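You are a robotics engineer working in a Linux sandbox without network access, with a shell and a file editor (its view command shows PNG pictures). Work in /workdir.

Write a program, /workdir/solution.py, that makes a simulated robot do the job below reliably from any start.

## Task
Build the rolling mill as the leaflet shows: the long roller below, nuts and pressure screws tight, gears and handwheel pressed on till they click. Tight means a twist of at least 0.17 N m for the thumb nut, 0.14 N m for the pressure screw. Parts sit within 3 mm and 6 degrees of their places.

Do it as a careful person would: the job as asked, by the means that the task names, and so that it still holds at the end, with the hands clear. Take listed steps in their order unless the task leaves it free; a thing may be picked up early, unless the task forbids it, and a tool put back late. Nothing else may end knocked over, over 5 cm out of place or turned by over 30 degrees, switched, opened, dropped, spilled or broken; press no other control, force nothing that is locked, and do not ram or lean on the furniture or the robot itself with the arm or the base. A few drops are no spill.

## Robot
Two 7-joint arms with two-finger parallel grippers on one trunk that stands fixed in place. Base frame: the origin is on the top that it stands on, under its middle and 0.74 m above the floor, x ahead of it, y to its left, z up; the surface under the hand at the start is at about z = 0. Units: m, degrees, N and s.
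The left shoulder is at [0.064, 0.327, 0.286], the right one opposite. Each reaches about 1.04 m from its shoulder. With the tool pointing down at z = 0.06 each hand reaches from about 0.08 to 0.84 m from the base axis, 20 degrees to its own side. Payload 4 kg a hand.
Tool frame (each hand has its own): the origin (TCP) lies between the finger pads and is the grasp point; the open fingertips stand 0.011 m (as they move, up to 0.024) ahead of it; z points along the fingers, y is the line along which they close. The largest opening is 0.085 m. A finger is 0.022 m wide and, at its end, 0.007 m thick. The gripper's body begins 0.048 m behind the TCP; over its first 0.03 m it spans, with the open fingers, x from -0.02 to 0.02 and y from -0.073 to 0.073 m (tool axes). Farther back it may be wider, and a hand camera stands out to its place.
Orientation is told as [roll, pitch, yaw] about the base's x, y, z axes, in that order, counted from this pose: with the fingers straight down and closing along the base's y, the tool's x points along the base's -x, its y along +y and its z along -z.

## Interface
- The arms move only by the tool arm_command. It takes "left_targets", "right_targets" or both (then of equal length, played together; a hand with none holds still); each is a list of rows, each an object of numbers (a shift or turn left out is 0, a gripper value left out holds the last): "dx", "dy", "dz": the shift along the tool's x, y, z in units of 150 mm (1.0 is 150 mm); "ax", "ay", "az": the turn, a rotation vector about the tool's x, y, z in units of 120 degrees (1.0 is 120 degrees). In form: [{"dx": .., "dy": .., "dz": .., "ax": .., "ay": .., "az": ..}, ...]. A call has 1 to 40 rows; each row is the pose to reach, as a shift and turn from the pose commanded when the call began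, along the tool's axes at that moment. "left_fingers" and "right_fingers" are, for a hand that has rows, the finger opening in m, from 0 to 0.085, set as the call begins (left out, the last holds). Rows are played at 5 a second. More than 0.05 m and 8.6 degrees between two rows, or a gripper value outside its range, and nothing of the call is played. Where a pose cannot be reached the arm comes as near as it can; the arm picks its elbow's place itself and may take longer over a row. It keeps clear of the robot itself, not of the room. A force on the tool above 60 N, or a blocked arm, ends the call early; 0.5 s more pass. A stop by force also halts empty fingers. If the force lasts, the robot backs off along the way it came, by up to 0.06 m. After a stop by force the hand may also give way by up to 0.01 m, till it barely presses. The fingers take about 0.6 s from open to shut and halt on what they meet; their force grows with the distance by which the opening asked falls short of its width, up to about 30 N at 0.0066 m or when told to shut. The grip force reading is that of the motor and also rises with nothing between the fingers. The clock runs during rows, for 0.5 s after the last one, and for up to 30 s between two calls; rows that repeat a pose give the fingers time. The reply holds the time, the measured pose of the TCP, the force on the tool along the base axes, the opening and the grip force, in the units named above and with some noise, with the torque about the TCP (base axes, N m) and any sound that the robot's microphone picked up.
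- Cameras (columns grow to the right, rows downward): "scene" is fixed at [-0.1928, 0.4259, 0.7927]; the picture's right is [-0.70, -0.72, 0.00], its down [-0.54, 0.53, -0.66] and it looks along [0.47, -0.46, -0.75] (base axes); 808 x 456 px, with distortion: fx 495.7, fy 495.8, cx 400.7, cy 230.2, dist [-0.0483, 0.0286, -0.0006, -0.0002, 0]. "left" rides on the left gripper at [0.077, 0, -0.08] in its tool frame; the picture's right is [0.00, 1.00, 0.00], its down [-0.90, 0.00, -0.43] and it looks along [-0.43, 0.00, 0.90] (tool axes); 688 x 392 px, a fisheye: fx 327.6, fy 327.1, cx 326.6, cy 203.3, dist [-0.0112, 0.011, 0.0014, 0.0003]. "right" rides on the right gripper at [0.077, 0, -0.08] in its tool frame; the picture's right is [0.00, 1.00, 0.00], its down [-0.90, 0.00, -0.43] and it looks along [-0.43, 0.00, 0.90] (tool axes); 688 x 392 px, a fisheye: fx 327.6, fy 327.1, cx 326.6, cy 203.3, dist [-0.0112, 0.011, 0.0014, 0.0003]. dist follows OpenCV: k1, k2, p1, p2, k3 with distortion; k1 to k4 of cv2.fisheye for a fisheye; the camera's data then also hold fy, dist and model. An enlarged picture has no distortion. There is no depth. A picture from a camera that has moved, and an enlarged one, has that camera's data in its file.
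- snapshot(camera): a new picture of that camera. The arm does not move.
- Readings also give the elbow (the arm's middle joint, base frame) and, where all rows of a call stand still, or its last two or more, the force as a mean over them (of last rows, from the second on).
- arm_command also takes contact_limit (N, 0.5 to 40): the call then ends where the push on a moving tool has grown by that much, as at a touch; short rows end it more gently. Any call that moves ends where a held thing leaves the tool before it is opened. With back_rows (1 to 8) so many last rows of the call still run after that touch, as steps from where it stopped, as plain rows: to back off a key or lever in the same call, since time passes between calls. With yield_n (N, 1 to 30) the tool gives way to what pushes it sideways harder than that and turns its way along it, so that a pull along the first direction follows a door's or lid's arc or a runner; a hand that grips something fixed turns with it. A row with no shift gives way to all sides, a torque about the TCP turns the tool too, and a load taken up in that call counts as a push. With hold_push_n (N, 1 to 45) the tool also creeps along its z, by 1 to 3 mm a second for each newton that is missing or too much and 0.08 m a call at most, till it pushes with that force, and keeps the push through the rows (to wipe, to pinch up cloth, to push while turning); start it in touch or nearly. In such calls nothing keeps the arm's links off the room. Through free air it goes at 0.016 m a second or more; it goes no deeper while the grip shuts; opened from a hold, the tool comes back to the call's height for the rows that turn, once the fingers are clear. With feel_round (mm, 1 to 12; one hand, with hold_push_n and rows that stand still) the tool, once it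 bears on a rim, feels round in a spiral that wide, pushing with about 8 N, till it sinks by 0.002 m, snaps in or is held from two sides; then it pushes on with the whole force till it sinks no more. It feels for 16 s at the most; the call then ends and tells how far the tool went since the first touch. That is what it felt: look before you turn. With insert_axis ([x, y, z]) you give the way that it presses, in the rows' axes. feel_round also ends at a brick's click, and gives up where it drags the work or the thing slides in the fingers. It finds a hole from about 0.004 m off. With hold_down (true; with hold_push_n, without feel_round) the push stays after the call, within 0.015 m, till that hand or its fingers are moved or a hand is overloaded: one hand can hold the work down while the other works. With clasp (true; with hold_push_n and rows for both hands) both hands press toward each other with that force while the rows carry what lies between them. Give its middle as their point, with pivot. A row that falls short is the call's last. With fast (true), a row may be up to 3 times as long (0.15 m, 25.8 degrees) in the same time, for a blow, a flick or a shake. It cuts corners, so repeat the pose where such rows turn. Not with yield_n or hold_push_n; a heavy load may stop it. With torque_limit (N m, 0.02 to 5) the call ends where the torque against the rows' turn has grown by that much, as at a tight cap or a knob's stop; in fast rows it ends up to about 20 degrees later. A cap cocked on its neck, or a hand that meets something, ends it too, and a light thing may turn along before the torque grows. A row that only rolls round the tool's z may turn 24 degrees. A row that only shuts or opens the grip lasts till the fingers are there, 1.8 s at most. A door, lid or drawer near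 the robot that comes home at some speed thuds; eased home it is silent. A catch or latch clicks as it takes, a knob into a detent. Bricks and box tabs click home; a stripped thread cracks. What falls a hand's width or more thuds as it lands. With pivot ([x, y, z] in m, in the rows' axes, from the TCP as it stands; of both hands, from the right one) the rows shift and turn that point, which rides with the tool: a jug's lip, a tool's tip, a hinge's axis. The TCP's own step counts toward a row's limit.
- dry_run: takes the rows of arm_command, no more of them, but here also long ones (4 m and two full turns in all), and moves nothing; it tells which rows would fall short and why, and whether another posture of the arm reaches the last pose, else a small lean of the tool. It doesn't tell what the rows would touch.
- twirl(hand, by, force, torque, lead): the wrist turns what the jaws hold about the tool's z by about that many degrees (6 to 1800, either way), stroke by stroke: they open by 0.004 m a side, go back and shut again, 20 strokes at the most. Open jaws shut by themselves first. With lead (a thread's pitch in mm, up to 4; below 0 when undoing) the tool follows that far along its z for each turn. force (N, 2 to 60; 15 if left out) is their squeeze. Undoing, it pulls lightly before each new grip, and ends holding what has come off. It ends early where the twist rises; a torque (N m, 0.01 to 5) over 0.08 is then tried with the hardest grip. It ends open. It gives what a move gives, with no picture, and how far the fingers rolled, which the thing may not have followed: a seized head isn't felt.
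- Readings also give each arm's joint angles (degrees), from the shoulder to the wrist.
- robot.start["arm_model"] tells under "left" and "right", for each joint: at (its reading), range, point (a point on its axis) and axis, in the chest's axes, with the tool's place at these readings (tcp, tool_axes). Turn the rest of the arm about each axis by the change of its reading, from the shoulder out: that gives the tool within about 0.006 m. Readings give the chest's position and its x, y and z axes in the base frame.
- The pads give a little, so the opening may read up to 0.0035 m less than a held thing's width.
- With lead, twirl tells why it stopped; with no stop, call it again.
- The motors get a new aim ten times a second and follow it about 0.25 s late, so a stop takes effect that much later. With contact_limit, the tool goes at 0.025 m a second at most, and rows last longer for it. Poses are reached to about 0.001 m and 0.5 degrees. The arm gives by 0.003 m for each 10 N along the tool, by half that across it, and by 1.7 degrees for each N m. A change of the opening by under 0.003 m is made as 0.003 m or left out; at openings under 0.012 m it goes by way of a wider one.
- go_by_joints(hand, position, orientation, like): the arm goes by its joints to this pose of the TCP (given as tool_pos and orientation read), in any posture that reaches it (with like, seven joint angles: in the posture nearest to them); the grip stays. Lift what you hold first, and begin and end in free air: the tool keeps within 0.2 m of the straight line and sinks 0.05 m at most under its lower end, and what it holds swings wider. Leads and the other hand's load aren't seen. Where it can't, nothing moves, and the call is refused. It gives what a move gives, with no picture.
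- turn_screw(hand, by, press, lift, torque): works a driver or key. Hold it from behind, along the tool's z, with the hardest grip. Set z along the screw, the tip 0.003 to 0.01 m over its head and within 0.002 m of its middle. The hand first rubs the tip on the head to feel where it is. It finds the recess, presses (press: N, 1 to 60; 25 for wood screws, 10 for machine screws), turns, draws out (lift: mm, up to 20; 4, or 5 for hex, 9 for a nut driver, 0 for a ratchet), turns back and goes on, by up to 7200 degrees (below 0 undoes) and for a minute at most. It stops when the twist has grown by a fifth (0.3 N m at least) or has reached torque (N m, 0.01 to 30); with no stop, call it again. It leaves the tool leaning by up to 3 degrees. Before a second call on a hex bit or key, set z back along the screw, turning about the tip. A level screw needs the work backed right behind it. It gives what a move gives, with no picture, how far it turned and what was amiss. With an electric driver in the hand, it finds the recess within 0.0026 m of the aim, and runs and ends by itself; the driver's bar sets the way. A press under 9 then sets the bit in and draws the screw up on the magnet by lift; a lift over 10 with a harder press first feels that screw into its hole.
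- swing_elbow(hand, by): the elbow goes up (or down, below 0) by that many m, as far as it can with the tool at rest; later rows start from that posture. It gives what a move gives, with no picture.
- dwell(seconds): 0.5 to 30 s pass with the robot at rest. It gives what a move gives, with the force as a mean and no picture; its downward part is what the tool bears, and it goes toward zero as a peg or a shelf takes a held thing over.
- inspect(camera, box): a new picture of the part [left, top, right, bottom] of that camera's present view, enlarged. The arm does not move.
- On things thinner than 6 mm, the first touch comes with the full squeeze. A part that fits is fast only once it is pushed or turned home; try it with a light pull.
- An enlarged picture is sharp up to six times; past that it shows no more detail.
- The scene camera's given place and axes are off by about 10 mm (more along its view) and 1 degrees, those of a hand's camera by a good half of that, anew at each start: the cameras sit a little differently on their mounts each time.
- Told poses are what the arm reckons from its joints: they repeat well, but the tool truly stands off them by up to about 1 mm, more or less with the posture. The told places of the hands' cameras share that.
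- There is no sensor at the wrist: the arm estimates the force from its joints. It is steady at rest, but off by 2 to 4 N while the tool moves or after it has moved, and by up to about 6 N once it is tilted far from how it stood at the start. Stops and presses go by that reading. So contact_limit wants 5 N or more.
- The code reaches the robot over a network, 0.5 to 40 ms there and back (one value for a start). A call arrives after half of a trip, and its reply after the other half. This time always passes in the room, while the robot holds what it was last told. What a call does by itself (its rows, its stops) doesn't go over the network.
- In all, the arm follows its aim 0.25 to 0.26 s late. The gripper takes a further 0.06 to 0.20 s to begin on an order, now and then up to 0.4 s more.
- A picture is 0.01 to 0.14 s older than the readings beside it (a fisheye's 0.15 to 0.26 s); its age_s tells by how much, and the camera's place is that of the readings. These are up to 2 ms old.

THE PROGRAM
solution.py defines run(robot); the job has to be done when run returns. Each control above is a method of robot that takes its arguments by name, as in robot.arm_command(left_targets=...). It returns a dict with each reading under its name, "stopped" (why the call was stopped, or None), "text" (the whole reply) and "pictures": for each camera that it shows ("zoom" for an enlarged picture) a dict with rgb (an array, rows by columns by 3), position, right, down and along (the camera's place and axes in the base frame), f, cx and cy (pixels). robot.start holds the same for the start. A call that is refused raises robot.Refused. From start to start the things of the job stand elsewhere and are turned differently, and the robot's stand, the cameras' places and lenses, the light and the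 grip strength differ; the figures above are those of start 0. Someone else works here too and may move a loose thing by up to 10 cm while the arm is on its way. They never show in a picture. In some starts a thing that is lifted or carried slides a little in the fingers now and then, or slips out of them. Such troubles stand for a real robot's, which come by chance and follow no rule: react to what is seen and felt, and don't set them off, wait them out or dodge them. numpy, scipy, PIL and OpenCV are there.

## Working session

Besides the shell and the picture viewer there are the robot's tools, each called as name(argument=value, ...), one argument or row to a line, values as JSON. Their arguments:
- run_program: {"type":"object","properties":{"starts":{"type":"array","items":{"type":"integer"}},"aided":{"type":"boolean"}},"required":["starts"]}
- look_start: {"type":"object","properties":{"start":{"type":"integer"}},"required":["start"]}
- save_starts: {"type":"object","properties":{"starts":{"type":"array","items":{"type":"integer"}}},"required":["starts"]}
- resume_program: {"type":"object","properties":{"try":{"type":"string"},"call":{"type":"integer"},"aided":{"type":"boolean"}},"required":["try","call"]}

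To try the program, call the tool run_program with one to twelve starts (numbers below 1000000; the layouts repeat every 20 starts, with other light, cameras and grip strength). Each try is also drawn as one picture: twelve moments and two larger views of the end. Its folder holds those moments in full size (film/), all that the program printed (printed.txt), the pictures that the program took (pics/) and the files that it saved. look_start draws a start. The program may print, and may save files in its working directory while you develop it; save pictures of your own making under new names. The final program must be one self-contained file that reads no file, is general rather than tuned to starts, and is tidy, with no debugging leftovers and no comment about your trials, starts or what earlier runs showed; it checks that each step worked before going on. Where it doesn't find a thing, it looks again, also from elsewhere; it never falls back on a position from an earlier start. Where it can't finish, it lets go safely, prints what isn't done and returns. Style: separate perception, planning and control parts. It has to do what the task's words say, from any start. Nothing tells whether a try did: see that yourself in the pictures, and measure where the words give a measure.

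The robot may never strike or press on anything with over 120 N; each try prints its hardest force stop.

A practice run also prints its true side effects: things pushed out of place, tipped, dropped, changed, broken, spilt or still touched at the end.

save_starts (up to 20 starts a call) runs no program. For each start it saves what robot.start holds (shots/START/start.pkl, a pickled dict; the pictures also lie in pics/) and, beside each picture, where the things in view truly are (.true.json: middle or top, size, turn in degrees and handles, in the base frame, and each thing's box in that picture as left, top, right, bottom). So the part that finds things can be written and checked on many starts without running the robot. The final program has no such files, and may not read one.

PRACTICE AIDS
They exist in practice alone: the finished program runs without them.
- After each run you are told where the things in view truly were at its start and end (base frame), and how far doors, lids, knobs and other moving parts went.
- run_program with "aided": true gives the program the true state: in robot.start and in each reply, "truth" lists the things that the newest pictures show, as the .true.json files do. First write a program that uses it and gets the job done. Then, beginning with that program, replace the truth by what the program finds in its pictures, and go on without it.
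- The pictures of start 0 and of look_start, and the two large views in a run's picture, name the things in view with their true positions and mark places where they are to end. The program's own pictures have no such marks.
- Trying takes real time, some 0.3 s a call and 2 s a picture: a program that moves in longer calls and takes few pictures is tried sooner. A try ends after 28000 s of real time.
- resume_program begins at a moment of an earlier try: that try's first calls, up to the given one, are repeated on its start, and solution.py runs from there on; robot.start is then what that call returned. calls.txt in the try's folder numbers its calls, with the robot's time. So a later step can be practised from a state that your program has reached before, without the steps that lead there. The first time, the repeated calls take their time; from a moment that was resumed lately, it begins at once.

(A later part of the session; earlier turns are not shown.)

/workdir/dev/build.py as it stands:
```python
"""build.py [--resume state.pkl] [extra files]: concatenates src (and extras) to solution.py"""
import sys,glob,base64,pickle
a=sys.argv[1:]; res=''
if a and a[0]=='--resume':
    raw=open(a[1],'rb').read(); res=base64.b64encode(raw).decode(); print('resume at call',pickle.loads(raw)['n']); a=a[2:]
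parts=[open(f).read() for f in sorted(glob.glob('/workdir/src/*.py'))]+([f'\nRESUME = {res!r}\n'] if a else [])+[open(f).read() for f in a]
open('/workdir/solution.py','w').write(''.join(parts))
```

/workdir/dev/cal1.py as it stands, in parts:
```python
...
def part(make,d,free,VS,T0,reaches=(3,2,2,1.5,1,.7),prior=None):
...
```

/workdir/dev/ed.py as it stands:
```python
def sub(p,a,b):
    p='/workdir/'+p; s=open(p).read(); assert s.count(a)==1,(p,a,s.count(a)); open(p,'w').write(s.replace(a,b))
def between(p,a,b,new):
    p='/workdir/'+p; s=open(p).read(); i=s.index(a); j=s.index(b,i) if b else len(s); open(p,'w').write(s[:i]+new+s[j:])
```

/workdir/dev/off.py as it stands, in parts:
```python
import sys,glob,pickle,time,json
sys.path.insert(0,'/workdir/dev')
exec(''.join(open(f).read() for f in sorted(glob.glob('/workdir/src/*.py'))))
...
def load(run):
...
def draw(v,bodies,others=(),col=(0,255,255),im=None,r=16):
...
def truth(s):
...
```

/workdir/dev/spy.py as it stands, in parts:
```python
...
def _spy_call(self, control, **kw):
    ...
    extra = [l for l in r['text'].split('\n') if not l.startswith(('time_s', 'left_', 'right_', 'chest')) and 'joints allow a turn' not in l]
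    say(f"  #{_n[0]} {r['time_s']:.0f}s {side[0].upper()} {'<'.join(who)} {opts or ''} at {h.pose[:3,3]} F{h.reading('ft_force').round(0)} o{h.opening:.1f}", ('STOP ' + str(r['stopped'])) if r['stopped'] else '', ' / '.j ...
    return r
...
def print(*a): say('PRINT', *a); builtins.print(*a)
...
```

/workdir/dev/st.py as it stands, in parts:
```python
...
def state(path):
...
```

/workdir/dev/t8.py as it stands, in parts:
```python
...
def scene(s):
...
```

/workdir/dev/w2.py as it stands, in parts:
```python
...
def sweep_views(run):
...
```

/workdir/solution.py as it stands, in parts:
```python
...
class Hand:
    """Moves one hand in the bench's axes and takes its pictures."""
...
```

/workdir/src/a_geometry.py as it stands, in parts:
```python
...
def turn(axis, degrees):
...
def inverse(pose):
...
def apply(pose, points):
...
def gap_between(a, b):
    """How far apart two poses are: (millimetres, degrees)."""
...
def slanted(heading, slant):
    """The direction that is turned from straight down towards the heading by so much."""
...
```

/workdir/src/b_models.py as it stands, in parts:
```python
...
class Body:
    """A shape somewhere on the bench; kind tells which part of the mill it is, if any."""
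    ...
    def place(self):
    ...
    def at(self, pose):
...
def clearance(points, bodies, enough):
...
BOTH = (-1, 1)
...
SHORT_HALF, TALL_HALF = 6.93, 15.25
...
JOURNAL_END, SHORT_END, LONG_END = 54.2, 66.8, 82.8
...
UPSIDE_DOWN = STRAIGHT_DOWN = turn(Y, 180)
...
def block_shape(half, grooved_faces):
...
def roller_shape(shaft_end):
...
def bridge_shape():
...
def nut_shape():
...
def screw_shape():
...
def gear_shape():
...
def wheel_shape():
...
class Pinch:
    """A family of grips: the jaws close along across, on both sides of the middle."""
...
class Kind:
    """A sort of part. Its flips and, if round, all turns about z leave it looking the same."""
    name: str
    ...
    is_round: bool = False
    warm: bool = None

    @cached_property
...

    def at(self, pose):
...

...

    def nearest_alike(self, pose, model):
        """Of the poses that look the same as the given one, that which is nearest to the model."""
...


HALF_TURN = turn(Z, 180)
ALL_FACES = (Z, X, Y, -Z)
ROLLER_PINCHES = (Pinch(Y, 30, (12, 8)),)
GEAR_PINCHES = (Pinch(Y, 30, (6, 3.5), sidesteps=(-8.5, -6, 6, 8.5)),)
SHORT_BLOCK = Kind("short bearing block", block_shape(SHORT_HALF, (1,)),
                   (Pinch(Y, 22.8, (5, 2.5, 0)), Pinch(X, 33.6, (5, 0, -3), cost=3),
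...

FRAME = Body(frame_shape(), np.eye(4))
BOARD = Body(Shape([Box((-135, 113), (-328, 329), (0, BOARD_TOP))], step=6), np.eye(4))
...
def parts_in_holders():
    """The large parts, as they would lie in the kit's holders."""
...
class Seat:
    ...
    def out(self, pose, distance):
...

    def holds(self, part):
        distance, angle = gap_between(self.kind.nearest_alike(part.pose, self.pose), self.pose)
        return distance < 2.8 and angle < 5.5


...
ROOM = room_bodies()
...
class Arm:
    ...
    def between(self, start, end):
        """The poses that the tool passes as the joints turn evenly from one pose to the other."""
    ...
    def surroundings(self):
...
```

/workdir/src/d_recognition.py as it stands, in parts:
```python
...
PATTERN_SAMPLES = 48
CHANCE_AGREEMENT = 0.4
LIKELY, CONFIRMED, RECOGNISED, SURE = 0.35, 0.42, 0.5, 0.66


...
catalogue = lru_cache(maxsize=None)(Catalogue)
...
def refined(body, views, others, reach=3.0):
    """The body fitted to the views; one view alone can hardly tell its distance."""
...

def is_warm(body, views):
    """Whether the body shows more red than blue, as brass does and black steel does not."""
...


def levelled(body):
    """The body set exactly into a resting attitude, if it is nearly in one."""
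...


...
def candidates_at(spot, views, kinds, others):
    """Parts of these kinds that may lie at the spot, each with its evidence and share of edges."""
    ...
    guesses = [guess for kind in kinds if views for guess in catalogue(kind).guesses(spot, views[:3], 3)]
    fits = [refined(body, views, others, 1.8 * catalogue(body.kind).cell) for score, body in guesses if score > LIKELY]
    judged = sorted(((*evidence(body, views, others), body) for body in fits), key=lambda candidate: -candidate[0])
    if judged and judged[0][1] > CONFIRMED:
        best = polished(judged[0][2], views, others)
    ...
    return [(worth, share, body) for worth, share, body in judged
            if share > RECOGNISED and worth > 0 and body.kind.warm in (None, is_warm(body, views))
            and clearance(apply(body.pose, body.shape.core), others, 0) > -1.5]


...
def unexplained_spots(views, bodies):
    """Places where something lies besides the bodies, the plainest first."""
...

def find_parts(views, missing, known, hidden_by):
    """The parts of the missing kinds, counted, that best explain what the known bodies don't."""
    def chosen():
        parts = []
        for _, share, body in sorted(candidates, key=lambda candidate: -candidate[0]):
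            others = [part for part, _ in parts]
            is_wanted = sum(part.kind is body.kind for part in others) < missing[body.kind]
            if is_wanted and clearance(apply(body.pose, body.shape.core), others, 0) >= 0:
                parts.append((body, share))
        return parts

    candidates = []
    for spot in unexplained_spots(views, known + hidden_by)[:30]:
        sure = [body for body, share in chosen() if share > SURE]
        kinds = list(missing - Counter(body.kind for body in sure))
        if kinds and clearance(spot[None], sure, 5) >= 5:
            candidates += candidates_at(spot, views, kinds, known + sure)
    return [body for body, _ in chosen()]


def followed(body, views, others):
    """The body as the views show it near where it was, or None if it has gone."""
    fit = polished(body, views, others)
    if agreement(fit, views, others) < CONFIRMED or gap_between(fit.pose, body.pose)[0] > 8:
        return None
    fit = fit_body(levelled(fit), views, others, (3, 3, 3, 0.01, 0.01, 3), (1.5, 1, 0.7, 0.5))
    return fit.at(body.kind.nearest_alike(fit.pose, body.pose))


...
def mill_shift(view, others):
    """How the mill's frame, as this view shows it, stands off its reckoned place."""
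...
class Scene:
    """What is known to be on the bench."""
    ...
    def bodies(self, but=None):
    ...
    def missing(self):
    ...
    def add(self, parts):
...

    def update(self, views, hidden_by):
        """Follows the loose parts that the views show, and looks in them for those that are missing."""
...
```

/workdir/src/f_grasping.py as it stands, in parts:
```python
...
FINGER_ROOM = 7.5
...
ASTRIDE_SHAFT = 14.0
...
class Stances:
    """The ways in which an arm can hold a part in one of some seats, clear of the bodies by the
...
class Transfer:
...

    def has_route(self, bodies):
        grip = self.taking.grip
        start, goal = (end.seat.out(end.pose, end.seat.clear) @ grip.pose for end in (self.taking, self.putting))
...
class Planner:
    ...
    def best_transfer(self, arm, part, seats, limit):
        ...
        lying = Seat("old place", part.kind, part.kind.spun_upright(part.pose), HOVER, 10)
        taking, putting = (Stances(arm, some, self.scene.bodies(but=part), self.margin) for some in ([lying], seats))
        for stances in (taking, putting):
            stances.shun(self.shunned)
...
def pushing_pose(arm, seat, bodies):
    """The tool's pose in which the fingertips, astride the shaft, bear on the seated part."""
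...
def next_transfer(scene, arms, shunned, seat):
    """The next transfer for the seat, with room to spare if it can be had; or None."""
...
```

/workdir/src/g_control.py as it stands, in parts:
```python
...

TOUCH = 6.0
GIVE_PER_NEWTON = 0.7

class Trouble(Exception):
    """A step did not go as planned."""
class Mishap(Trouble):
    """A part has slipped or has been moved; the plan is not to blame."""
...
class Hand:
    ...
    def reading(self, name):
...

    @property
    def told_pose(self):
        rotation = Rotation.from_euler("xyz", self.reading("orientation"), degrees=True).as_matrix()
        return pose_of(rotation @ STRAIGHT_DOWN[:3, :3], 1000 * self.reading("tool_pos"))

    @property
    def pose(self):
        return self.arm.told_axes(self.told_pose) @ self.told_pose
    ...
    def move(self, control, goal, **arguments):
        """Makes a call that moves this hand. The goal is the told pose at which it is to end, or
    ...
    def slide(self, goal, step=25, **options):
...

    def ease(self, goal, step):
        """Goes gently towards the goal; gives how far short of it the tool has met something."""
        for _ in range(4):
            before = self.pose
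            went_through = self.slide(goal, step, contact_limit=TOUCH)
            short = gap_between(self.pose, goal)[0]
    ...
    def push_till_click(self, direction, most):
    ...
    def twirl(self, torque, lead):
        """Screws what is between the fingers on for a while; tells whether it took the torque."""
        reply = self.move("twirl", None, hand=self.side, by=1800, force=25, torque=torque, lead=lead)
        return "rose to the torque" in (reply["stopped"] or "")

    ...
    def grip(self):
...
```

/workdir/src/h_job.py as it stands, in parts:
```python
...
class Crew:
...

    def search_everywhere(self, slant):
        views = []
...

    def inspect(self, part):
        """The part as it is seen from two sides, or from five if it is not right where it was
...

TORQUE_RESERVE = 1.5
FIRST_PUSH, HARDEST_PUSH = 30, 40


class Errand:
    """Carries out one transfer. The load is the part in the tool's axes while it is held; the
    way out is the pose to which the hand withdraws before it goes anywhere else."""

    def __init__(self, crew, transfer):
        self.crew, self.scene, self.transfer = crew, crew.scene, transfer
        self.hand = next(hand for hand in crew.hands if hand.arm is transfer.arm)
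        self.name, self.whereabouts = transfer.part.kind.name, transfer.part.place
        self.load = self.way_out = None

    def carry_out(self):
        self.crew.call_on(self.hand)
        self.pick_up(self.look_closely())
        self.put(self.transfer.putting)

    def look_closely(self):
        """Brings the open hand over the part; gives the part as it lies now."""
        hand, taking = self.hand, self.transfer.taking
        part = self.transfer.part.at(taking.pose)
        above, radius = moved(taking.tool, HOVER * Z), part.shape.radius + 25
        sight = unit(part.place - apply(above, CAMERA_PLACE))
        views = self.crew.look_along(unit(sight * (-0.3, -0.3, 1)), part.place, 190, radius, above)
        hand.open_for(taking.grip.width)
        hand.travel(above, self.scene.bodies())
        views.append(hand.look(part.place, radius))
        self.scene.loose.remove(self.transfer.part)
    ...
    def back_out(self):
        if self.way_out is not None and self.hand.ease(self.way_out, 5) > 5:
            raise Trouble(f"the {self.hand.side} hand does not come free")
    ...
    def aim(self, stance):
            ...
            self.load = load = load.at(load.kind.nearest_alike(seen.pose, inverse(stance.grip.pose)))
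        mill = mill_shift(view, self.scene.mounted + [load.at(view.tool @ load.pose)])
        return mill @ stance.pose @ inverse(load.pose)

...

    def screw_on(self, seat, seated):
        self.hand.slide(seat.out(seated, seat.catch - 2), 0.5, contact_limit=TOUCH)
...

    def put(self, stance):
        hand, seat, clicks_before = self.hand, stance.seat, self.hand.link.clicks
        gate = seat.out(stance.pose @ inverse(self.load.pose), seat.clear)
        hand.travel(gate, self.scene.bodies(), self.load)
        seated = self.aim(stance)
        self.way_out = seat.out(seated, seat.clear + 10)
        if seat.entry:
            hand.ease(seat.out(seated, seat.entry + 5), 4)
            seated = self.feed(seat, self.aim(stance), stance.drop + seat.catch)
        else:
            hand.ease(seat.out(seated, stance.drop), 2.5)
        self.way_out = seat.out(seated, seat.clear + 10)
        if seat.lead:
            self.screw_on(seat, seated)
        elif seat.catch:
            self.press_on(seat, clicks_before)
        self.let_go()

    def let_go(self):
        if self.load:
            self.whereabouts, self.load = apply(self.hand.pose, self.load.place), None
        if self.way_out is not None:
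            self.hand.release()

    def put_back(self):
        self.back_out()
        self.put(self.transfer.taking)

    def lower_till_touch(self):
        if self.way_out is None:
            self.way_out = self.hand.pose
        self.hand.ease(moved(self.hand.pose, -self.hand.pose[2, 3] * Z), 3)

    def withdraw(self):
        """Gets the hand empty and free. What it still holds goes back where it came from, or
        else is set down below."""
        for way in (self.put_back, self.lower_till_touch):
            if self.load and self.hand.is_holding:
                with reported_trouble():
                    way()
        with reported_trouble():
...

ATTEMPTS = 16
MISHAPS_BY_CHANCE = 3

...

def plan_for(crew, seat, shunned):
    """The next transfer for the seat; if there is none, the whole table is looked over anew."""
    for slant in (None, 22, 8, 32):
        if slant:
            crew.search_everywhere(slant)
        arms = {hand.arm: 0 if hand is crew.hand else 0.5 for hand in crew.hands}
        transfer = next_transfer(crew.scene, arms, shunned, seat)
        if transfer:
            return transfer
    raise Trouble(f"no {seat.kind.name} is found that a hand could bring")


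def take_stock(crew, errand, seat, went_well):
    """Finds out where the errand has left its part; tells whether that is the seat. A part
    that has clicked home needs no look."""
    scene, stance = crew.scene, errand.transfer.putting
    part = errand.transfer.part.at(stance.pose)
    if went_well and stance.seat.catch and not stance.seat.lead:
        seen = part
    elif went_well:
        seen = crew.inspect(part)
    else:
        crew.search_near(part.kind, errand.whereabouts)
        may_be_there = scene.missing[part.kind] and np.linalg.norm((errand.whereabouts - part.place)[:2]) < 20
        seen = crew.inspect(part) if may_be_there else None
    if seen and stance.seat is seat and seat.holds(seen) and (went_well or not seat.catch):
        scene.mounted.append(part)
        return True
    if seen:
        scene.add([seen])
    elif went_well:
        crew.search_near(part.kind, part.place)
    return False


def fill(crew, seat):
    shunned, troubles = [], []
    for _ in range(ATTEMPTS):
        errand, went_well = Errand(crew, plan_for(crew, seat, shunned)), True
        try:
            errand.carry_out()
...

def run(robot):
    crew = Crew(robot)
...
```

View /tmp/a.png

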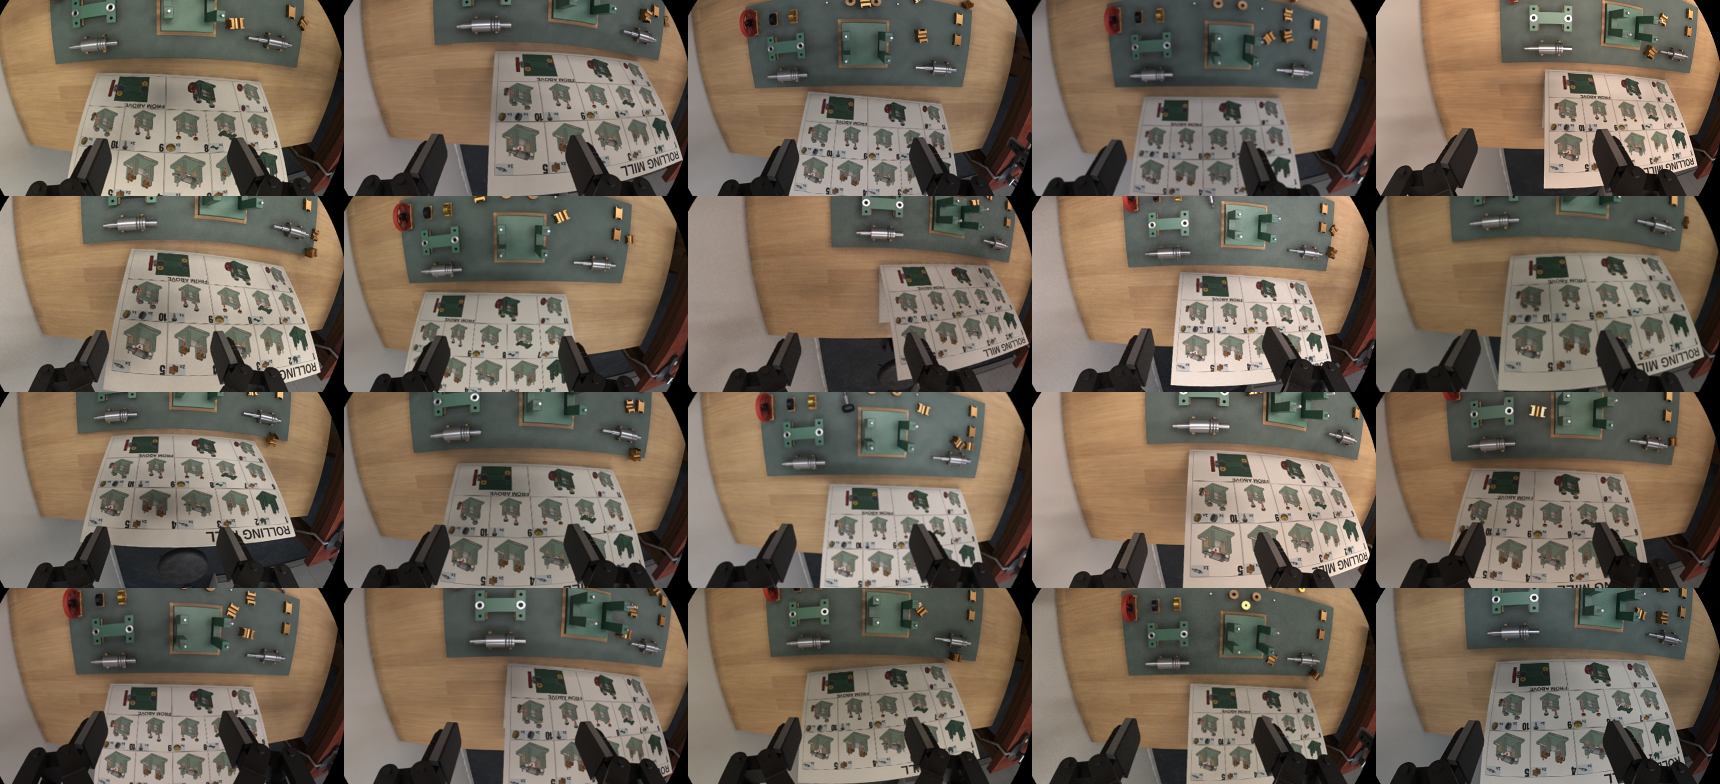

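```bash
cd /workdir; rm -rf src_v2; cp -r src src_v2; cd dev; cat > /tmp/e.py <<'E'
import sys; sys.path.insert(0,'/workdir/dev')
from ed import *
M='src/b_models.py'; D='src/d_recognition.py'; F='src/f_grasping.py'; G='src/g_control.py'; H='src/h_job.py'
# ---- kinds and seats
sub(M,'''    """A sort of part. Its flips and, if round, all turns about z leave it looking the same."""''',
'''    """A sort of part. It can lie with any of its rests on top. Its flips and, if it is round, all
    turns about z leave it looking the same. Bronze, brass and red paint are warm in colour."""''')
sub(M,"    warm: bool = None\n","    is_warm: bool = False\n")
between(M,'SHORT_BLOCK = Kind(','FRAME = Body(','''SHORT_BLOCK_PINCHES = (Pinch(Y, 22.8, (5, 2.5, 0)), Pinch(X, 33.6, (5, 0, -3), cost=3), Pinch(Z, 13.9, (8, 3), cost=3))
TALL_BLOCK_PINCHES = (Pinch(Y, 22.8, (6, -2.5, -5)), Pinch(X, 33.6, (6, 2, -2), cost=3),
                      Pinch(Z, 30.5, (6, 2, -2), cost=3))
SHORT_BLOCK = Kind("short bearing block", block_shape(SHORT_HALF, (1,)), SHORT_BLOCK_PINCHES, (Z, X, Y, -Z),
                   (HALF_TURN,), is_warm=True)
TALL_BLOCK = Kind("tall bearing block", block_shape(TALL_HALF, BOTH), TALL_BLOCK_PINCHES, (Z, X, Y),
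                  (HALF_TURN, turn(X, 180), UPSIDE_DOWN), is_warm=True)
LONG_ROLLER = Kind("long roller", roller_shape(LONG_END), ROLLER_PINCHES, (X,), is_round=True)
SHORT_ROLLER = Kind("short roller", roller_shape(SHORT_END), ROLLER_PINCHES, (X,), is_round=True)
BRIDGE = Kind("top bridge", bridge_shape(), (Pinch(X, 29.5, (5, 3.5), (0, 0, 5)),), (Z, -Z, X), (HALF_TURN,))
NUT = Kind("thumb nut", nut_shape(), (Pinch(Y, 24.4, (4, 2), (0, 0, 10), (-6, 0, 6)),), (Z, X, -Z),
           is_round=True, is_warm=True)
SCREW = Kind("pressure screw", screw_shape(), (Pinch(Y, 30, (7, 4), (0, 0, 21.5)),), (slanted(0, 105), -Z),
             is_round=True)
BRASS_GEAR = Kind("brass gear", gear_shape(), GEAR_PINCHES, (Z,), (UPSIDE_DOWN,), is_round=True, is_warm=True)
BLACK_GEAR = Kind("black gear", gear_shape(), GEAR_PINCHES, (Z,), (UPSIDE_DOWN,), is_round=True)
WHEEL = Kind("handwheel", wheel_shape(), (Pinch(Y, 75, (10, 6, 3.5), sidesteps=(-8.5, 0, 8.5)),), (Z,),
             (UPSIDE_DOWN,), is_round=True, is_warm=True)

''')
sub(M,"ALL_FACES = (Z, X, Y, -Z)\n","")
sub(M,'''    def holds(self, part):
        distance, angle = gap_between(self.kind.nearest_alike(part.pose, self.pose), self.pose)
        return distance < 2.8 and angle < 5.5
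''','''    def rest_of_way(self, part):
        return np.clip((part.place - self.pose[:3, 3]) @ self.way, 0, self.entry)

    def misfit(self, part, rest=0.0):
        """By what distance and angle the part stands off the pose that is so far out of the seat."""
        return gap_between(self.kind.nearest_alike(part.pose, self.pose), self.out(self.pose, rest))

    def guides(self, part):
        """Whether the part has entered the guide, however far it has yet to go."""
        return part.kind is self.kind and np.all(np.less(self.misfit(part, self.rest_of_way(part)), (3, 12)))

    def holds(self, part):
        return np.all(np.less(self.misfit(part), (2.8, 5.5)))
''')
# ---- recognition
between(D,'def is_warm(','def levelled(','''def has_its_colour(body, views):
    """Whether the body shows as much more red than blue as its kind should."""
    skin = apply(body.pose, body.shape.skin(3))
    colours = np.concatenate([view.shades(skin[None], 1.0)[0] for view in views])
    warmth = np.median(colours[:, 0] - colours[:, 2])
    return warmth > 0.22 if body.kind.is_warm else warmth < 0.4


''')
sub(D,'''    fits = [refined(body, views, others, 1.8 * catalogue(body.kind).cell) for score, body in guesses if score > LIKELY]
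''','''    fits = [refined(body, views, others, 1.8 * catalogue(body.kind).cell)
            for score, body in guesses if score > LIKELY and has_its_colour(body, views)]
''')
sub(D,'''            if share > RECOGNISED and worth > 0 and body.kind.warm in (None, is_warm(body, views))
            and clearance(apply(body.pose, body.shape.core), others, 0) > -1.5]''',
'''            if share > RECOGNISED and worth > 0 and clearance(apply(body.pose, body.shape.core), others, 0) > -1.5]''')
between(D,'def find_parts(','def followed(','''def find_parts(views, missing, known, hidden_by):
    """The parts of the missing kinds, counted, that best explain what the known bodies don't.
    It goes in rounds, as a part may stand out only once its neighbour is accounted for."""
    def chosen(least_share=0.0):
        parts = []
        for _, share, body in sorted(candidates, key=lambda candidate: -candidate[0]):
            others = [part for part, _ in parts]
            is_wanted = sum(part.kind is body.kind for part in others) < missing[body.kind]
            if is_wanted and clearance(apply(body.pose, body.shape.core), others, 0) >= 0:
                parts.append((body, share))
        return [body for body, share in parts if share > least_share]

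    candidates, tried = [], []
    for _ in range(3):
        spots = unexplained_spots(views, known + hidden_by + chosen(SURE))
        for spot in [spot for spot in spots if all(np.linalg.norm(spot - old) > 7 for old in tried)][:11]:
            sure = chosen(SURE)
            kinds = list(missing - Counter(body.kind for body in sure))
            if not kinds:
                return sure
            if clearance(spot[None], sure, 5) >= 5:
                candidates += candidates_at(spot, views, kinds, known + sure)
                tried.append(spot)
    return chosen()


''')
sub(D,'''    def update(self, views, hidden_by):''','''    def forget(self, kind):
        self.loose = [part for part in self.loose if part.kind is not kind]

    def update(self, views, hidden_by):''')
# ---- planning
sub(F,'''    def has_route(self, bodies):
''','''    @property
    def is_in_place(self):
        """Whether the part is in its guide already and only has to be fastened."""
        return self.taking.seat is self.putting.seat

    def has_route(self, bodies):
''')
sub(F,'''        taking, putting = (Stances(arm, some, self.scene.bodies(but=part), self.margin) for some in ([lying], seats))
''','''        origins = [seat for seat in seats if seat.catch and seat.guides(part)] or [lying]
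        taking, putting = (Stances(arm, some, self.scene.bodies(but=part), self.margin) for some in (origins, seats))
''')
# ---- hand
sub(G,'''    def ease(self, goal, step):
        """Goes gently towards the goal; gives how far short of it the tool has met something."""''',
'''    def ease(self, goal, step, force=TOUCH):
        """Goes gently towards the goal; gives how far short of it the tool has met that force."""''')
sub(G,"self.slide(goal, step, contact_limit=TOUCH)","self.slide(goal, step, contact_limit=force)")
sub(G,"TOUCH = 6.0\n","TOUCH, TUG = 6.0, 13.0\n")
sub(G,'''        reply = self.move("twirl", None, hand=self.side, by=1800, force=25, torque=torque, lead=lead)
''','''        reply = self.move("twirl", None, hand=self.side, by=720, force=25, torque=torque, lead=lead)
        if self.opening < self.grip_width / 2:
            raise Mishap("the fingers have shut on nothing")
''')
# ---- job
between(H,'    def search_everywhere(','    def inspect(','''    def search_everywhere(self, kind, slant):
        """Looks the whole table over, trusting nothing of what was seen of that kind before."""
        views = []
        for hand in sorted(self.hands, key=lambda hand: hand is not self.hand):
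            self.call_on(hand)
            views += self.sweep(slant)
        self.scene.forget(kind)
        self.take_in(views)

''')
between(H,'class Errand:','    def look_closely(','''class Errand:
    """Carries out one transfer. The load is the part in the tool's axes while it is held; the
    way out is the pose to which the hand withdraws before it goes anywhere else."""

    def __init__(self, crew, transfer):
        self.crew, self.scene, self.transfer = crew, crew.scene, transfer
        self.hand = next(hand for hand in crew.hands if hand.arm is transfer.arm)
        self.name, self.left_behind = transfer.part.kind.name, transfer.part
        self.load = self.way_out = None
        self.mill, self.is_fast = np.eye(4), False

    def carry_out(self):
        self.crew.call_on(self.hand)
        stance = self.transfer.putting
        if self.transfer.is_in_place:
            self.scene.loose.remove(self.transfer.part)
        else:
            self.pick_up(self.look_closely())
            self.put(stance)
        if stance.seat.lead:
            self.screw_tight(stance)
        elif stance.seat.catch and not self.is_fast:
            self.push_home(stance.seat)

''')
sub(H,"self.hand.ease(self.way_out, 5) > 5","self.hand.ease(self.way_out, 5, TUG) > 5")
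sub(H,'''        mill = mill_shift(view, self.scene.mounted + [load.at(view.tool @ load.pose)])
        return mill @ stance.pose''','''        self.mill = mill_shift(view, self.scene.mounted + [load.at(view.tool @ load.pose)])
        return self.mill @ stance.pose''')
between(H,'    def screw_on(','    def put_back(','''    def put(self, stance):
        hand, seat, clicks_before = self.hand, stance.seat, self.hand.link.clicks
        gate = seat.out(stance.pose @ inverse(self.load.pose), seat.clear)
        hand.travel(gate, self.scene.bodies(), self.load)
        seated = self.aim(stance)
        self.way_out = seat.out(seated, seat.clear + 10)
        if seat.entry:
            hand.ease(seat.out(seated, seat.entry + 5), 4)
            seated = self.feed(seat, self.aim(stance), stance.drop + seat.catch)
        else:
            hand.ease(seat.out(seated, stance.drop), 2.5)
        self.way_out = seat.out(seated, seat.clear + 10)
        if seat.lead:
            hand.slide(seat.out(seated, seat.catch - 2), 0.5, contact_limit=TOUCH)
        elif seat.catch:
            with reported_trouble():
                hand.push_till_click(-np.array(seat.way), FIRST_PUSH)
            self.is_fast = hand.link.clicks > clicks_before
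        self.let_go()

    def come_before(self, seat, tool):
        """Brings the empty hand to where it can go straight in to that pose at the seat."""
        self.hand.travel(seat.out(tool, seat.clear), self.scene.bodies() + [self.left_behind])
        self.way_out = self.hand.pose

    def screw_tight(self, stance):
        """Twirls the part that sits on its thread; the hand is set over it anew for each go."""
        hand, seat, tool = self.hand, stance.seat, self.mill @ stance.tool
        if self.way_out is None:
            hand.open_for(stance.grip.width)
            self.come_before(seat, tool)
        self.left_behind = seat.kind.at(seat.out(stance.pose, seat.catch / 2))
        self.way_out = seat.out(tool, seat.clear + 10)
        for _ in range(TWIRLS):
            hand.ease(seat.out(tool, 2), 2)
            self.is_fast = hand.twirl(TORQUE_RESERVE * seat.torque, seat.lead)
            if self.is_fast:
                return
        raise Trouble(f"the {self.name} does not get tight")

    def push_home(self, seat):
        """Pushes the part along its shaft with the fingertips, which bear more than a grip does."""
        hand, clicks_before = self.hand, self.hand.link.clicks
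        pushing = pushing_pose(hand.arm, seat, self.scene.bodies())
        self.back_out()
        hand.set_opening(ASTRIDE_SHAFT)
        self.come_before(seat, pushing)
        hand.ease(seat.out(pushing, seat.catch), 2)
        hand.push_till_click(-np.array(seat.way), HARDEST_PUSH)
        self.left_behind, self.is_fast = seat.kind.at(seat.pose), hand.link.clicks > clicks_before
        if not self.is_fast:
            raise Trouble(f"the {self.name} does not click")

    def let_go(self):
        if self.load:
            self.left_behind, self.load = self.load.at(self.hand.pose @ self.load.pose), None
        if self.way_out is not None:
            self.hand.release()

''')
sub(H,"TORQUE_RESERVE = 1.5\n","TORQUE_RESERVE, TWIRLS = 1.5, 7\n")
between(H,'def plan_for(','def run(robot)','''def plan_for(crew, seat, shunned):
    """The next transfer for the seat; if there is none, the whole table is looked over anew."""
    for slant in (None, 22, 8, 32):
        if slant:
            crew.search_everywhere(seat.kind, slant)
        arms = {hand.arm: 0 if hand is crew.hand else 0.5 for hand in crew.hands}
        transfer = next_transfer(crew.scene, arms, shunned, seat)
        if transfer:
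            return transfer
    raise Trouble(f"no {seat.kind.name} is found that a hand could bring")


def find_again(crew, errand, went_well):
    """The errand's part, if it is seen in or near the seat that it was meant for. A part that
    lies elsewhere goes into the scene."""
    seat, last = errand.transfer.putting.seat, errand.left_behind
    seated = last.at(errand.transfer.putting.pose)
    if went_well or errand.is_fast or seat.guides(last):
        seen = crew.inspect(last if seat.catch and not errand.is_fast else seated)
        if seen:
            return seen
    crew.search_near(last.kind, last.place)
    fell_on_seat = crew.scene.missing[last.kind] and np.linalg.norm((last.place - seated.place)[:2]) < 20
    return crew.inspect(seated) if fell_on_seat else None


def take_stock(crew, errand, seat, went_well):
    """Finds out where the errand has left its part; tells whether that is the seat. A part
    that has clicked home needs no look."""
    seated = errand.transfer.part.at(errand.transfer.putting.pose)
    seen = seated if errand.is_fast and not seat.lead else find_again(crew, errand, went_well)
    if seen and errand.transfer.putting.seat is seat and seat.holds(seen) and (errand.is_fast or not seat.catch):
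        crew.scene.mounted.append(seated)
        return True
    crew.scene.add(filter(None, [seen]))
    return False


def fill(crew, seat):
    shunned, troubles = [], []
    for attempt in range(1, ATTEMPTS + 1):
        errand, went_well = Errand(crew, plan_for(crew, seat, shunned)), True
        try:
            errand.carry_out()
        except Trouble as trouble:
            print(f"Trouble: {trouble}.")
            troubles.append(trouble)
            went_well = False
            if not isinstance(trouble, Mishap) or len(troubles) > MISHAPS_BY_CHANCE:
                shunned += [errand.transfer.taking.tool, errand.transfer.putting.tool]
        errand.withdraw()
        with reported_trouble():
            if take_stock(crew, errand, seat, went_well):
                return
            if attempt % ATTEMPTS_PER_SEARCH == 0:
                crew.search_everywhere(seat.kind, 15)
    raise Trouble(f"the {seat.name} could not be mounted")


''')
sub(H,"ATTEMPTS = 16\n","ATTEMPTS, ATTEMPTS_PER_SEARCH = 19, 5\n")
E
python /tmp/e.py; grep -n -A4 'def slanted' ../src/a_geometry.py; cat ../src/e_planning.py
```

```text
84:def slanted(heading, slant):
85-    """The direction that is turned from straight down towards the heading by so much."""
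86-    return apply(turn(Z, heading) @ turn(Y, -slant), -Z)
87-
88-


# ======================================================================================
# Planning: what the arms reach, and ways that touch nothing
# ======================================================================================

HUB = np.array([-20.0, 0, 0])
ROUTE_MARGINS = AMPLE_ROOM, SCANT_ROOM = 14.0, 6.0


def hand_clearance(arm, tool, opening, bodies, enough):
    """How near the gripper comes to the bodies, or the arm to its surroundings."""
    trunk, *around = arm.surroundings()
    least = enough
    for skin, margin in zip(gripper_skins(round(opening)), (0, 1, 4)):
        points = apply(tool, skin)
        least = clearance(points, bodies + around, least + margin) - margin
        least = clearance(points, [trunk], least + 12) - 12
        if least < 0:
            return least
    return clearance(arm.links(arm.angles([tool])[0])[1], [trunk] + around, least + 55) - 55


def is_plumb(start, end):
    """Whether the tool only rises or sinks between the poses; it then goes straight."""
    return max(gap_between(moved(start, (end[2, 3] - start[2, 3]) * Z), end)) < 0.01


def route_options(arm, start, goal):
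    """Lists of stops from the start to the goal, the lowest and most direct ones first."""
    def raised(tool, height):
        return moved(tool, max(0, height - tool[2, 3]) * Z)

    heights = [height for height in (80, 110, 145, 180, 220, 260, 320, 400)
               if height > min(start[2, 3], goal[2, 3])]
    for by_hub, height in [(False, h) for h in [0] + heights] + [(True, h) for h in (220, 300, 380)]:
        up, over = raised(start, height), raised(goal, height)
        halfway = arm.links(arm.angles([up, over]).mean(axis=0))[0][:3, :3]
        middle = pose_of(halfway, HUB + height * Z if by_hub else (up[:3, 3] + over[:3, 3]) / 2)
        for stops in ([up, over, goal], [up, middle, over, goal])[by_hub:]:
            yield [b for a, b in zip([start] + stops, stops) if max(gap_between(a, b)) > 0.01]


def find_route(arm, start, goal, opening, bodies, load=None):
    """Stops that take the tool to the goal as low as there is room, or None. The load is a
    body in the tool's axes."""
    def room(tool, enough):
        least = hand_clearance(arm, tool, opening, bodies, enough)
        if load is None or least < 0:
            return least
        return clearance(apply(tool @ load.pose, load.shape.skin(4)), bodies + arm.surroundings(), least)

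    def has_room(tool):
        wanted = min(margin, *(there - 1.5 + margin / 90 * gap_between(tool, end)[0] for end, there in ends))
        return room(tool, max(wanted, 0) + 1) >= wanted

    def is_clear(a, b):
        tools = straight_between(a, b, 12) if is_plumb(a, b) else arm.between(a, b)
        places = np.array([tool[:3, 3] for tool in tools]) - a[:3, 3]
        strays = np.linalg.norm(np.cross(places, unit(places[-1])), axis=1).max()
        sinks = min(0, places[-1, 2]) - places[:, 2].min()
        return strays < 170 and sinks < 40 and all(map(has_room, tools[3::4] + tools[1::4] + tools[::2]))

    ends = [(end, room(end, AMPLE_ROOM + 1.5)) for end in (start, goal)]
    for margin in ROUTE_MARGINS if ends[1][1] > -1 else ():
        for stops in route_options(arm, start, goal):
            if np.isfinite(arm.strain([goal] + stops)).all() and all(map(is_clear, [start] + stops, stops)):
                return stops
    return None


def viewpoint(target, distance, sight, heading):
    """The tool's pose from which the camera sees the target past the fingers, along the sight."""
    rotation = (turn_onto(-Z, sight) @ turn(Z, heading) @ STRAIGHT_DOWN @ turn_onto(CLEAR_SIGHT, Z))[:3, :3]
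    return pose_of(rotation, target - rotation @ (CAMERA_PLACE + distance * CLEAR_SIGHT))


def best_viewpoint(arm, start, target, distance, sight, opening, bodies):
    """An easy pose near the start from which to see the target about along the sight, or None.
    There is room there to open the fingers wide."""
    sights = [sight] + [apply(turn_onto(-Z, sight), slanted(heading, slant))
                        for slant in (12, 25) for heading in range(0, 360, 60)]
    tools = np.array([viewpoint(target, distance, some, heading)
                      for some in sights for heading in range(0, 360, 30)])
    strains = arm.strain(tools)
    costs = (np.where(strains < 2.5, strains, np.inf)
             + np.abs(arm.angles(tools) - arm.angles([start])).max(axis=1) / 90
             + np.array([angle_between(tool[:3, :3] @ CLEAR_SIGHT, sight) for tool in tools]) / 5)
    screens = [body for body in bodies + arm.surroundings() if body.distance(target) > 8]
    for tool in tools[np.argsort(costs)[:np.isfinite(costs).sum()]]:
        if not any(body.hides(target[None], apply(tool, CAMERA_PLACE))[0] for body in screens):
            if all(hand_clearance(arm, tool, width, bodies, AMPLE_ROOM) >= AMPLE_ROOM
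                   for width in (opening, WIDE_OPEN)):
                return tool
    return None
```

```bash
cd /workdir/dev; cat > /tmp/e.py <<'E'
import sys; sys.path.insert(0,'/workdir/dev')
from ed import *
M='src/b_models.py'; D='src/d_recognition.py'; F='src/f_grasping.py'; G='src/g_control.py'; H='src/h_job.py'
sub(D,'''    def forget(self, kind):
        self.loose = [part for part in self.loose if part.kind is not kind]
''','''    def forget_parts_for(self, seat):
        self.loose = [part for part in self.loose if part.kind is not seat.kind or seat.guides(part)]
''')
sub(H,'''    def search_everywhere(self, kind, slant):
        """Looks the whole table over, trusting nothing of what was seen of that kind before."""''','''    def search_everywhere(self, seat, slant):
        """Looks the whole table over; the parts that would fit the seat are sought afresh."""''')
sub(H,"self.scene.forget(kind)","self.scene.forget_parts_for(seat)")
sub(H,"crew.search_everywhere(seat.kind, slant)","crew.search_everywhere(seat, slant)")
sub(H,"crew.search_everywhere(seat.kind, 15)","crew.search_everywhere(seat, 15)")
sub(H,"hand.set_opening(ASTRIDE_SHAFT)","hand.open_for(ASTRIDE_SHAFT - FINGER_ROOM)")
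sub(H,"hand.ease(seat.out(tool, 2), 2)","hand.ease(seat.kind.nearest_alike(seat.out(tool, 2), hand.pose), 2)")
sub('dev/spy.py',"o{h.opening:.1f}\", (","o{h.opening:.1f}\" + (f\" j7 {h.reading('joint angles')[6]}\" if control == 'twirl' or 'screw_tight' in who or 'withdraw' in who and h.grip_width in (24.4, 30) else ''), (")
E
python /tmp/e.py; cat > w3.py <<'E'
from w2 import *
for run in sys.argv[1:]:
    views=sweep_views(run); sc0,A=state(f'../runs/{run}/state00.pkl'); s=int(run.split('start')[1])
    sc=Scene(); sc.loose=parts_in_holders(); t=time.process_time(); sc.update(views,A['right'].surroundings()[:1]+ROOM)
    T=[(x['name'],apply(A['left'].base,1000*np.array(x['centre'])),x.get('tilt')) for x in truth(s)]
    out=[]
    for b in sc.loose:
        mid=apply(b.pose,catalogue(b.kind).middle)
        c=[(np.linalg.norm(p-mid),ti) for n,p,ti in T if n==b.kind.name]
        d,ti=min(c) if c else (-1,None)
        if d>3 or d<0: out.append((b.kind.name,mid.round().tolist(),round(d,1)))
    print(run,len(views),'%.0fs'%(time.process_time()-t),'missing',{k.name:v for k,v in sc.missing.items()},out,flush=True)
E
export OMP_NUM_THREADS=1; (python w3.py 024_start11 024_start3 024_start6 & python w3.py 024_start8 024_start15 024_start16; wait)
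```

```text
024_start8 15 45s missing {} []
024_start11 16 60s missing {} []
024_start15 16 40s missing {} []
024_start3 16 56s missing {} [('thumb nut', [-337.0, 316.0, 12.0], np.float64(294.6))]
024_start16 16 49s missing {} []
024_start6 16 53s missing {} []
```

```bash
cd /workdir/dev; for s in 3 6 15 16; do echo == $s; grep 'found\|PRINT' ../runs/024_start$s/log.txt | cut -c1-620; done; cat > w4.py <<'E'
from w2 import *
run='024_start3'; views=sweep_views(run); sc,A=state(f'../runs/{run}/state00.pkl')
T=[(x['name'],apply(A['left'].base,1000*np.array(x['centre'])),x.get('tilt')) for x in truth(3) if 'nut' in x['name']]; print(T)
ims=[]
for tgt in [np.array([-337,316,12.])]+[t[1] for t in T]:
  vs=[v for v in views if v.shows(tgt[None]).all()][:3]; print(len(vs))
  row=[]
  for v in vs:
    im=draw(v,sc.loose,sc.bodies(),r=8); u=v.project(tgt).astype(int); row.append(cv2.getRectSubPix(im,(300,300),(float(u[0]),float(u[1]))))
  ims.append(np.hstack(row+[np.zeros((300,300,3),np.uint8)]*(3-len(row))))
cv2.imwrite('/tmp/a.png',np.vstack(ims))
E
python w4.py
```

```text
== 3
found 62s 16 views; of {'short bearing block': 4, 'tall bearing block': 2, 'thumb nut': 2, 'pressure screw': 2} [('tall be', [-43.0, 159.0, 27.0], 0, 0.87), ('short b', [-103.0, 164.0, 19.0], 0, 0.89), ('short b', [-30.0, 108.0, 19.0], 0, 0.88), ('short b', [-94.0, 270.0, 19.0], 180, 0.83), ('short b', [-32.0, 270.0, 19.0], 180, 0.83), ('tall be', [-164.0, 190.0, 15.0], 0, 0.81), ('pressur', [-172.0, 6.0, 10.0], 75, 0.77), ('pressur', [-186.0, -165.0, 10.0], 75, 0.65), ('thumb n', [-149.0, 88.0, -0.0], 3, 0.83), ('thumb n', [-69.0, -313.0, 36.0], 67, 0.61)]
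PRINT Trouble: the thumb nut does not lie as it did.
found 4s 3 views; of {'thumb nut': 1} []
found 1s 3 views; of {'thumb nut': 1} []
found 2s 16 views; of {'thumb nut': 1} [('thumb n', [-202.0, -146.0, -1.0], 2, 0.73)]
PRINT The rolling mill is built.
== 6
found 50s 16 views; of {'short bearing block': 4, 'tall bearing block': 2, 'thumb nut': 2, 'pressure screw': 2} [('tall be', [-107.0, -94.0, 27.0], 0, 0.82), ('tall be', [-58.0, 95.0, 27.0], 0, 0.79), ('short b', [-28.0, 326.0, 19.0], 0, 0.79), ('short b', [-130.0, 93.0, 19.0], 1, 0.79), ('short b', [-96.0, 270.0, 19.0], 179, 0.8), ('short b', [-34.0, 270.0, 19.0], 179, 0.8), ('pressur', [-167.0, 42.0, 11.0], 75, 0.78), ('pressur', [-185.0, -233.0, 11.0], 75, 0.65), ('thumb n', [-163.0, -59.0, 0.0], 1, 0.8), ('thumb n', [-207.0, 180.0, 0.0], 4, 0.76)]
PRINT Trouble: the part has slipped from the fingers.
found 2s 3 views; of {'handwheel': 1} [('handwhe', [-56.0, -150.0, 28.0], 14, 0.54)]
PRINT The rolling mill is built.
== 15
found 37s 16 views; of {'short bearing block': 4, 'tall bearing block': 2, 'thumb nut': 2, 'pressure screw': 2} [('tall be', [-174.0, 125.0, 15.0], 0, 0.82), ('tall be', [-2.0, 129.0, 27.0], 0, 0.84), ('short b', [-54.0, 89.0, 19.0], 0, 0.88), ('short b', [-95.0, 140.0, 19.0], 0, 0.86), ('short b', [-96.0, 270.0, 20.0], 179, 0.81), ('short b', [-34.0, 270.0, 20.0], 180, 0.81), ('pressur', [-198.0, -64.0, 10.0], 74, 0.76), ('pressur', [-158.0, 247.0, 10.0], 75, 0.66), ('thumb n', [-191.0, -139.0, -0.0], 2, 0.83), ('thumb n', [-151.0, 66.0, -0.0], 4, 0.78)]
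PRINT Trouble: the tall bearing block does not lie as it did.
found 2s 3 views; of {'tall bearing block': 1} [('tall be', [-216.0, 203.0, 16.0], 0, 0.87)]
PRINT The rolling mill is built.
== 16
found 45s 16 views; of {'short bearing block': 4, 'tall bearing block': 2, 'thumb nut': 2, 'pressure screw': 2} [('tall be', [31.0, 107.0, 27.0], 0, 0.76), ('short b', [-129.0, 158.0, 19.0], 1, 0.75), ('short b', [-34.0, 140.0, 18.0], 1, 0.73), ('tall be', [-115.0, 211.0, 27.0], 1, 0.68), ('short b', [-34.0, 270.0, 20.0], 179, 0.7), ('short b', [-96.0, 270.0, 19.0], 178, 0.69), ('pressur', [-175.0, 4.0, 11.0], 76, 0.64), ('pressur', [-162.0, -181.0, 11.0], 75, 0.61), ('thumb n', [-156.0, -46.0, 0.0], 0, 0.73), ('thumb n', [-80.0, -99.0, 12.0], 0, 0.71)]
PRINT Trouble: the part has slipped from the fingers.
found 2s 3 views; of {'short bearing block': 1} [('short b', [-101.0, 269.0, 20.0], 179, 0.83)]
PRINT Trouble: the part has slipped from the fingers.
found 3s 3 views; of {'black gear': 1} [('black g', [-79.0, -231.0, 25.0], 91, 0.81)]
PRINT The rolling mill is built.
[('thumb nut', array([-149.05,   89.47,    7.92]), 0), ('thumb nut', array([-202.91, -146.34,    7.92]), 0)]
2
3
3
```

View /tmp/a.png

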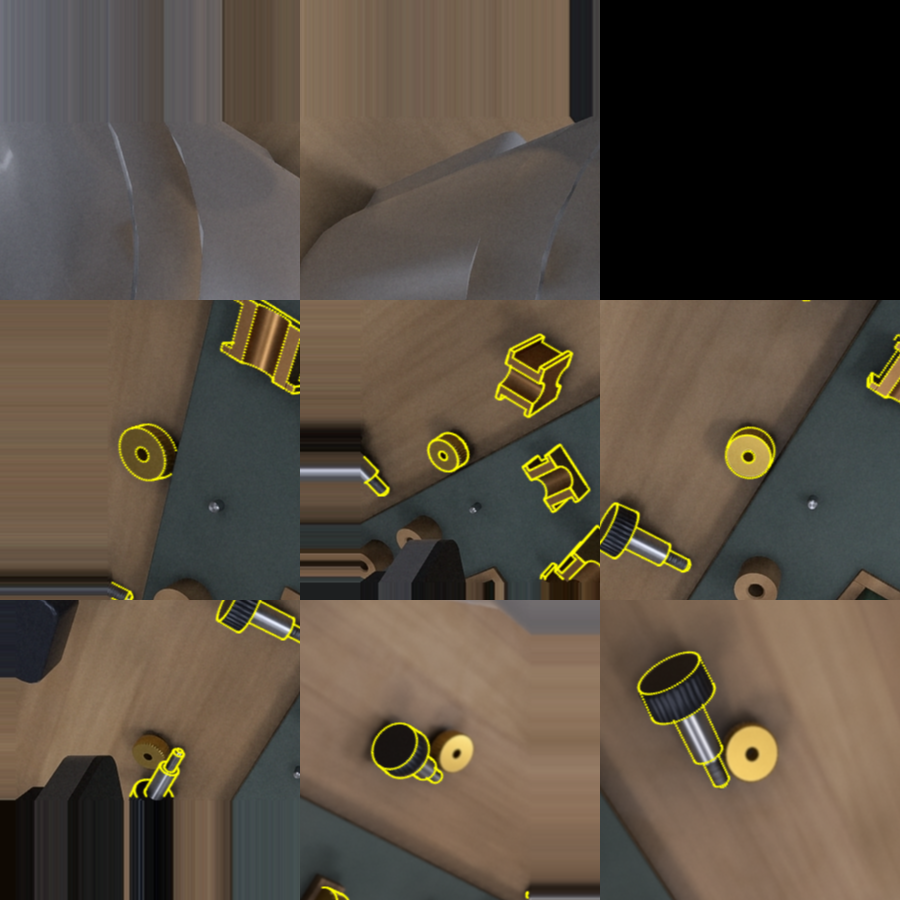

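```bash
cd /workdir/dev; python - <<'E'
from ed import *
sub('src/d_recognition.py',"known + hidden_by + chosen(SURE))","known + hidden_by + chosen())")
E
cat > w5.py <<'E'
from w2 import *
import off
G=off.__dict__
for run in sys.argv[1:]:
    views=sweep_views(run); sc0,A=state(f'../runs/{run}/state00.pkl'); s=int(run.split('start')[1])
    T=[(x['name'],apply(A['left'].base,1000*np.array(x['centre'])),x.get('tilt')) for x in truth(s)]
    C=[]; inner=candidates_at
    def spy(*a):
        r=inner(*a); C.extend(r); return r
    G['candidates_at']=spy
    sc=Scene(); sc.loose=parts_in_holders(); t=time.process_time(); sc.update(views,A['right'].surroundings()[:1]+ROOM)
    G['candidates_at']=inner
    def dist(b,kind=True):
        mid=apply(b.pose,catalogue(b.kind).middle); return min([np.linalg.norm(p-mid) for n,p,ti in T if n==b.kind.name or not kind]+[999])
    print(run,len(views),'%.0fs'%(time.process_time()-t),'missing',{k.name:v for k,v in sc.missing.items()},[(b.kind.name,b.place.round().tolist()) for b in sc.loose if 3<dist(b)<999])
    best={}
    for w,sh,b in C:
        if dist(b)<3: k=(b.kind.name[:7],*(b.place[:2]//12).tolist()); best[k]=max(best.get(k,(0,0)),(round(w),round(float(sh),2)))
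    print('  true',sorted((k[0],*v) for k,v in best.items() if k[0] in('thumb n','pressur')))
    print('  false',sorted(((round(w),round(float(sh),2),b.kind.name[:7],b.place.round().astype(int).tolist()) for w,sh,b in C if dist(b,False)>15),reverse=True)[:5],flush=True)
E
export OMP_NUM_THREADS=1; (python w5.py 024_start11 024_start3 024_start6 & python w5.py 024_start8 024_start15 024_start16; wait)
```

```text
024_start8 15 45s missing {} []
  true [('pressur', 83, 0.69), ('pressur', 95, 0.73), ('thumb n', 58, 0.78), ('thumb n', 67, 0.81)]
  false []
024_start11 16 59s missing {} []
  true [('pressur', 65, 0.63), ('pressur', 79, 0.71), ('thumb n', 64, 0.8), ('thumb n', 65, 0.82)]
  false []
024_start15 16 38s missing {} []
  true [('pressur', 75, 0.66), ('pressur', 94, 0.76), ('thumb n', 62, 0.79), ('thumb n', 70, 0.83)]
  false [(8, 0.5, 'thumb n', [-196, -82, 10])]
024_start3 16 47s missing {} []
  true [('pressur', 68, 0.65), ('pressur', 99, 0.77), ('thumb n', 51, 0.75), ('thumb n', 66, 0.83)]
  false []
024_start16 16 48s missing {} []
  true [('pressur', 60, 0.62), ('pressur', 68, 0.64), ('thumb n', 49, 0.71), ('thumb n', 55, 0.77)]
  false []
024_start6 16 50s missing {} []
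  true [('pressur', 69, 0.65), ('pressur', 104, 0.78), ('thumb n', 53, 0.75), ('thumb n', 63, 0.8)]
  false []
```

```bash
cd /workdir/dev; python - <<'E'
from ed import *
sub('src/d_recognition.py',"and worth > 0 and","and worth > LEAST_EVIDENCE\n            and")
sub('src/d_recognition.py',"CHANCE_AGREEMENT = 0.4\n","CHANCE_AGREEMENT = 0.4\nLEAST_EVIDENCE = 18.0\n")
E
cd ..; grep CHECKPOINT runs/024_start8/log.txt | tail -2; cat > dev/x5.py <<'E'

_tw = Hand.twirl; _cnt = [0]
def _twirl(self, torque, lead):
    r = _tw(self, torque, lead); _cnt[0] += 1
    if _cnt[0] in (5, 9): raise Trouble("test: twirl broken off")
    return r
Hand.twirl = _twirl
_put = Errand.put; _c2 = [0]
def _put2(self, stance):
    global FIRST_PUSH
    if stance.seat.kind is BRASS_GEAR and not _c2[0]:
        _c2[0] = 1; FIRST_PUSH = 4; _put(self, stance); FIRST_PUSH = 30; raise Trouble("test: gear left")
    _put(self, stance)
Errand.put = _put2
E
python dev/build.py --resume runs/024_start8/state09.pkl dev/spy.py dev/x5.py; python -c "import ast;ast.parse(open('solution.py').read())"
```

```text
CHECKPOINT 8 call 331 cpu 100 03:47:47
CHECKPOINT 9 call 358 cpu 105 03:48:24
resume at call 358
```

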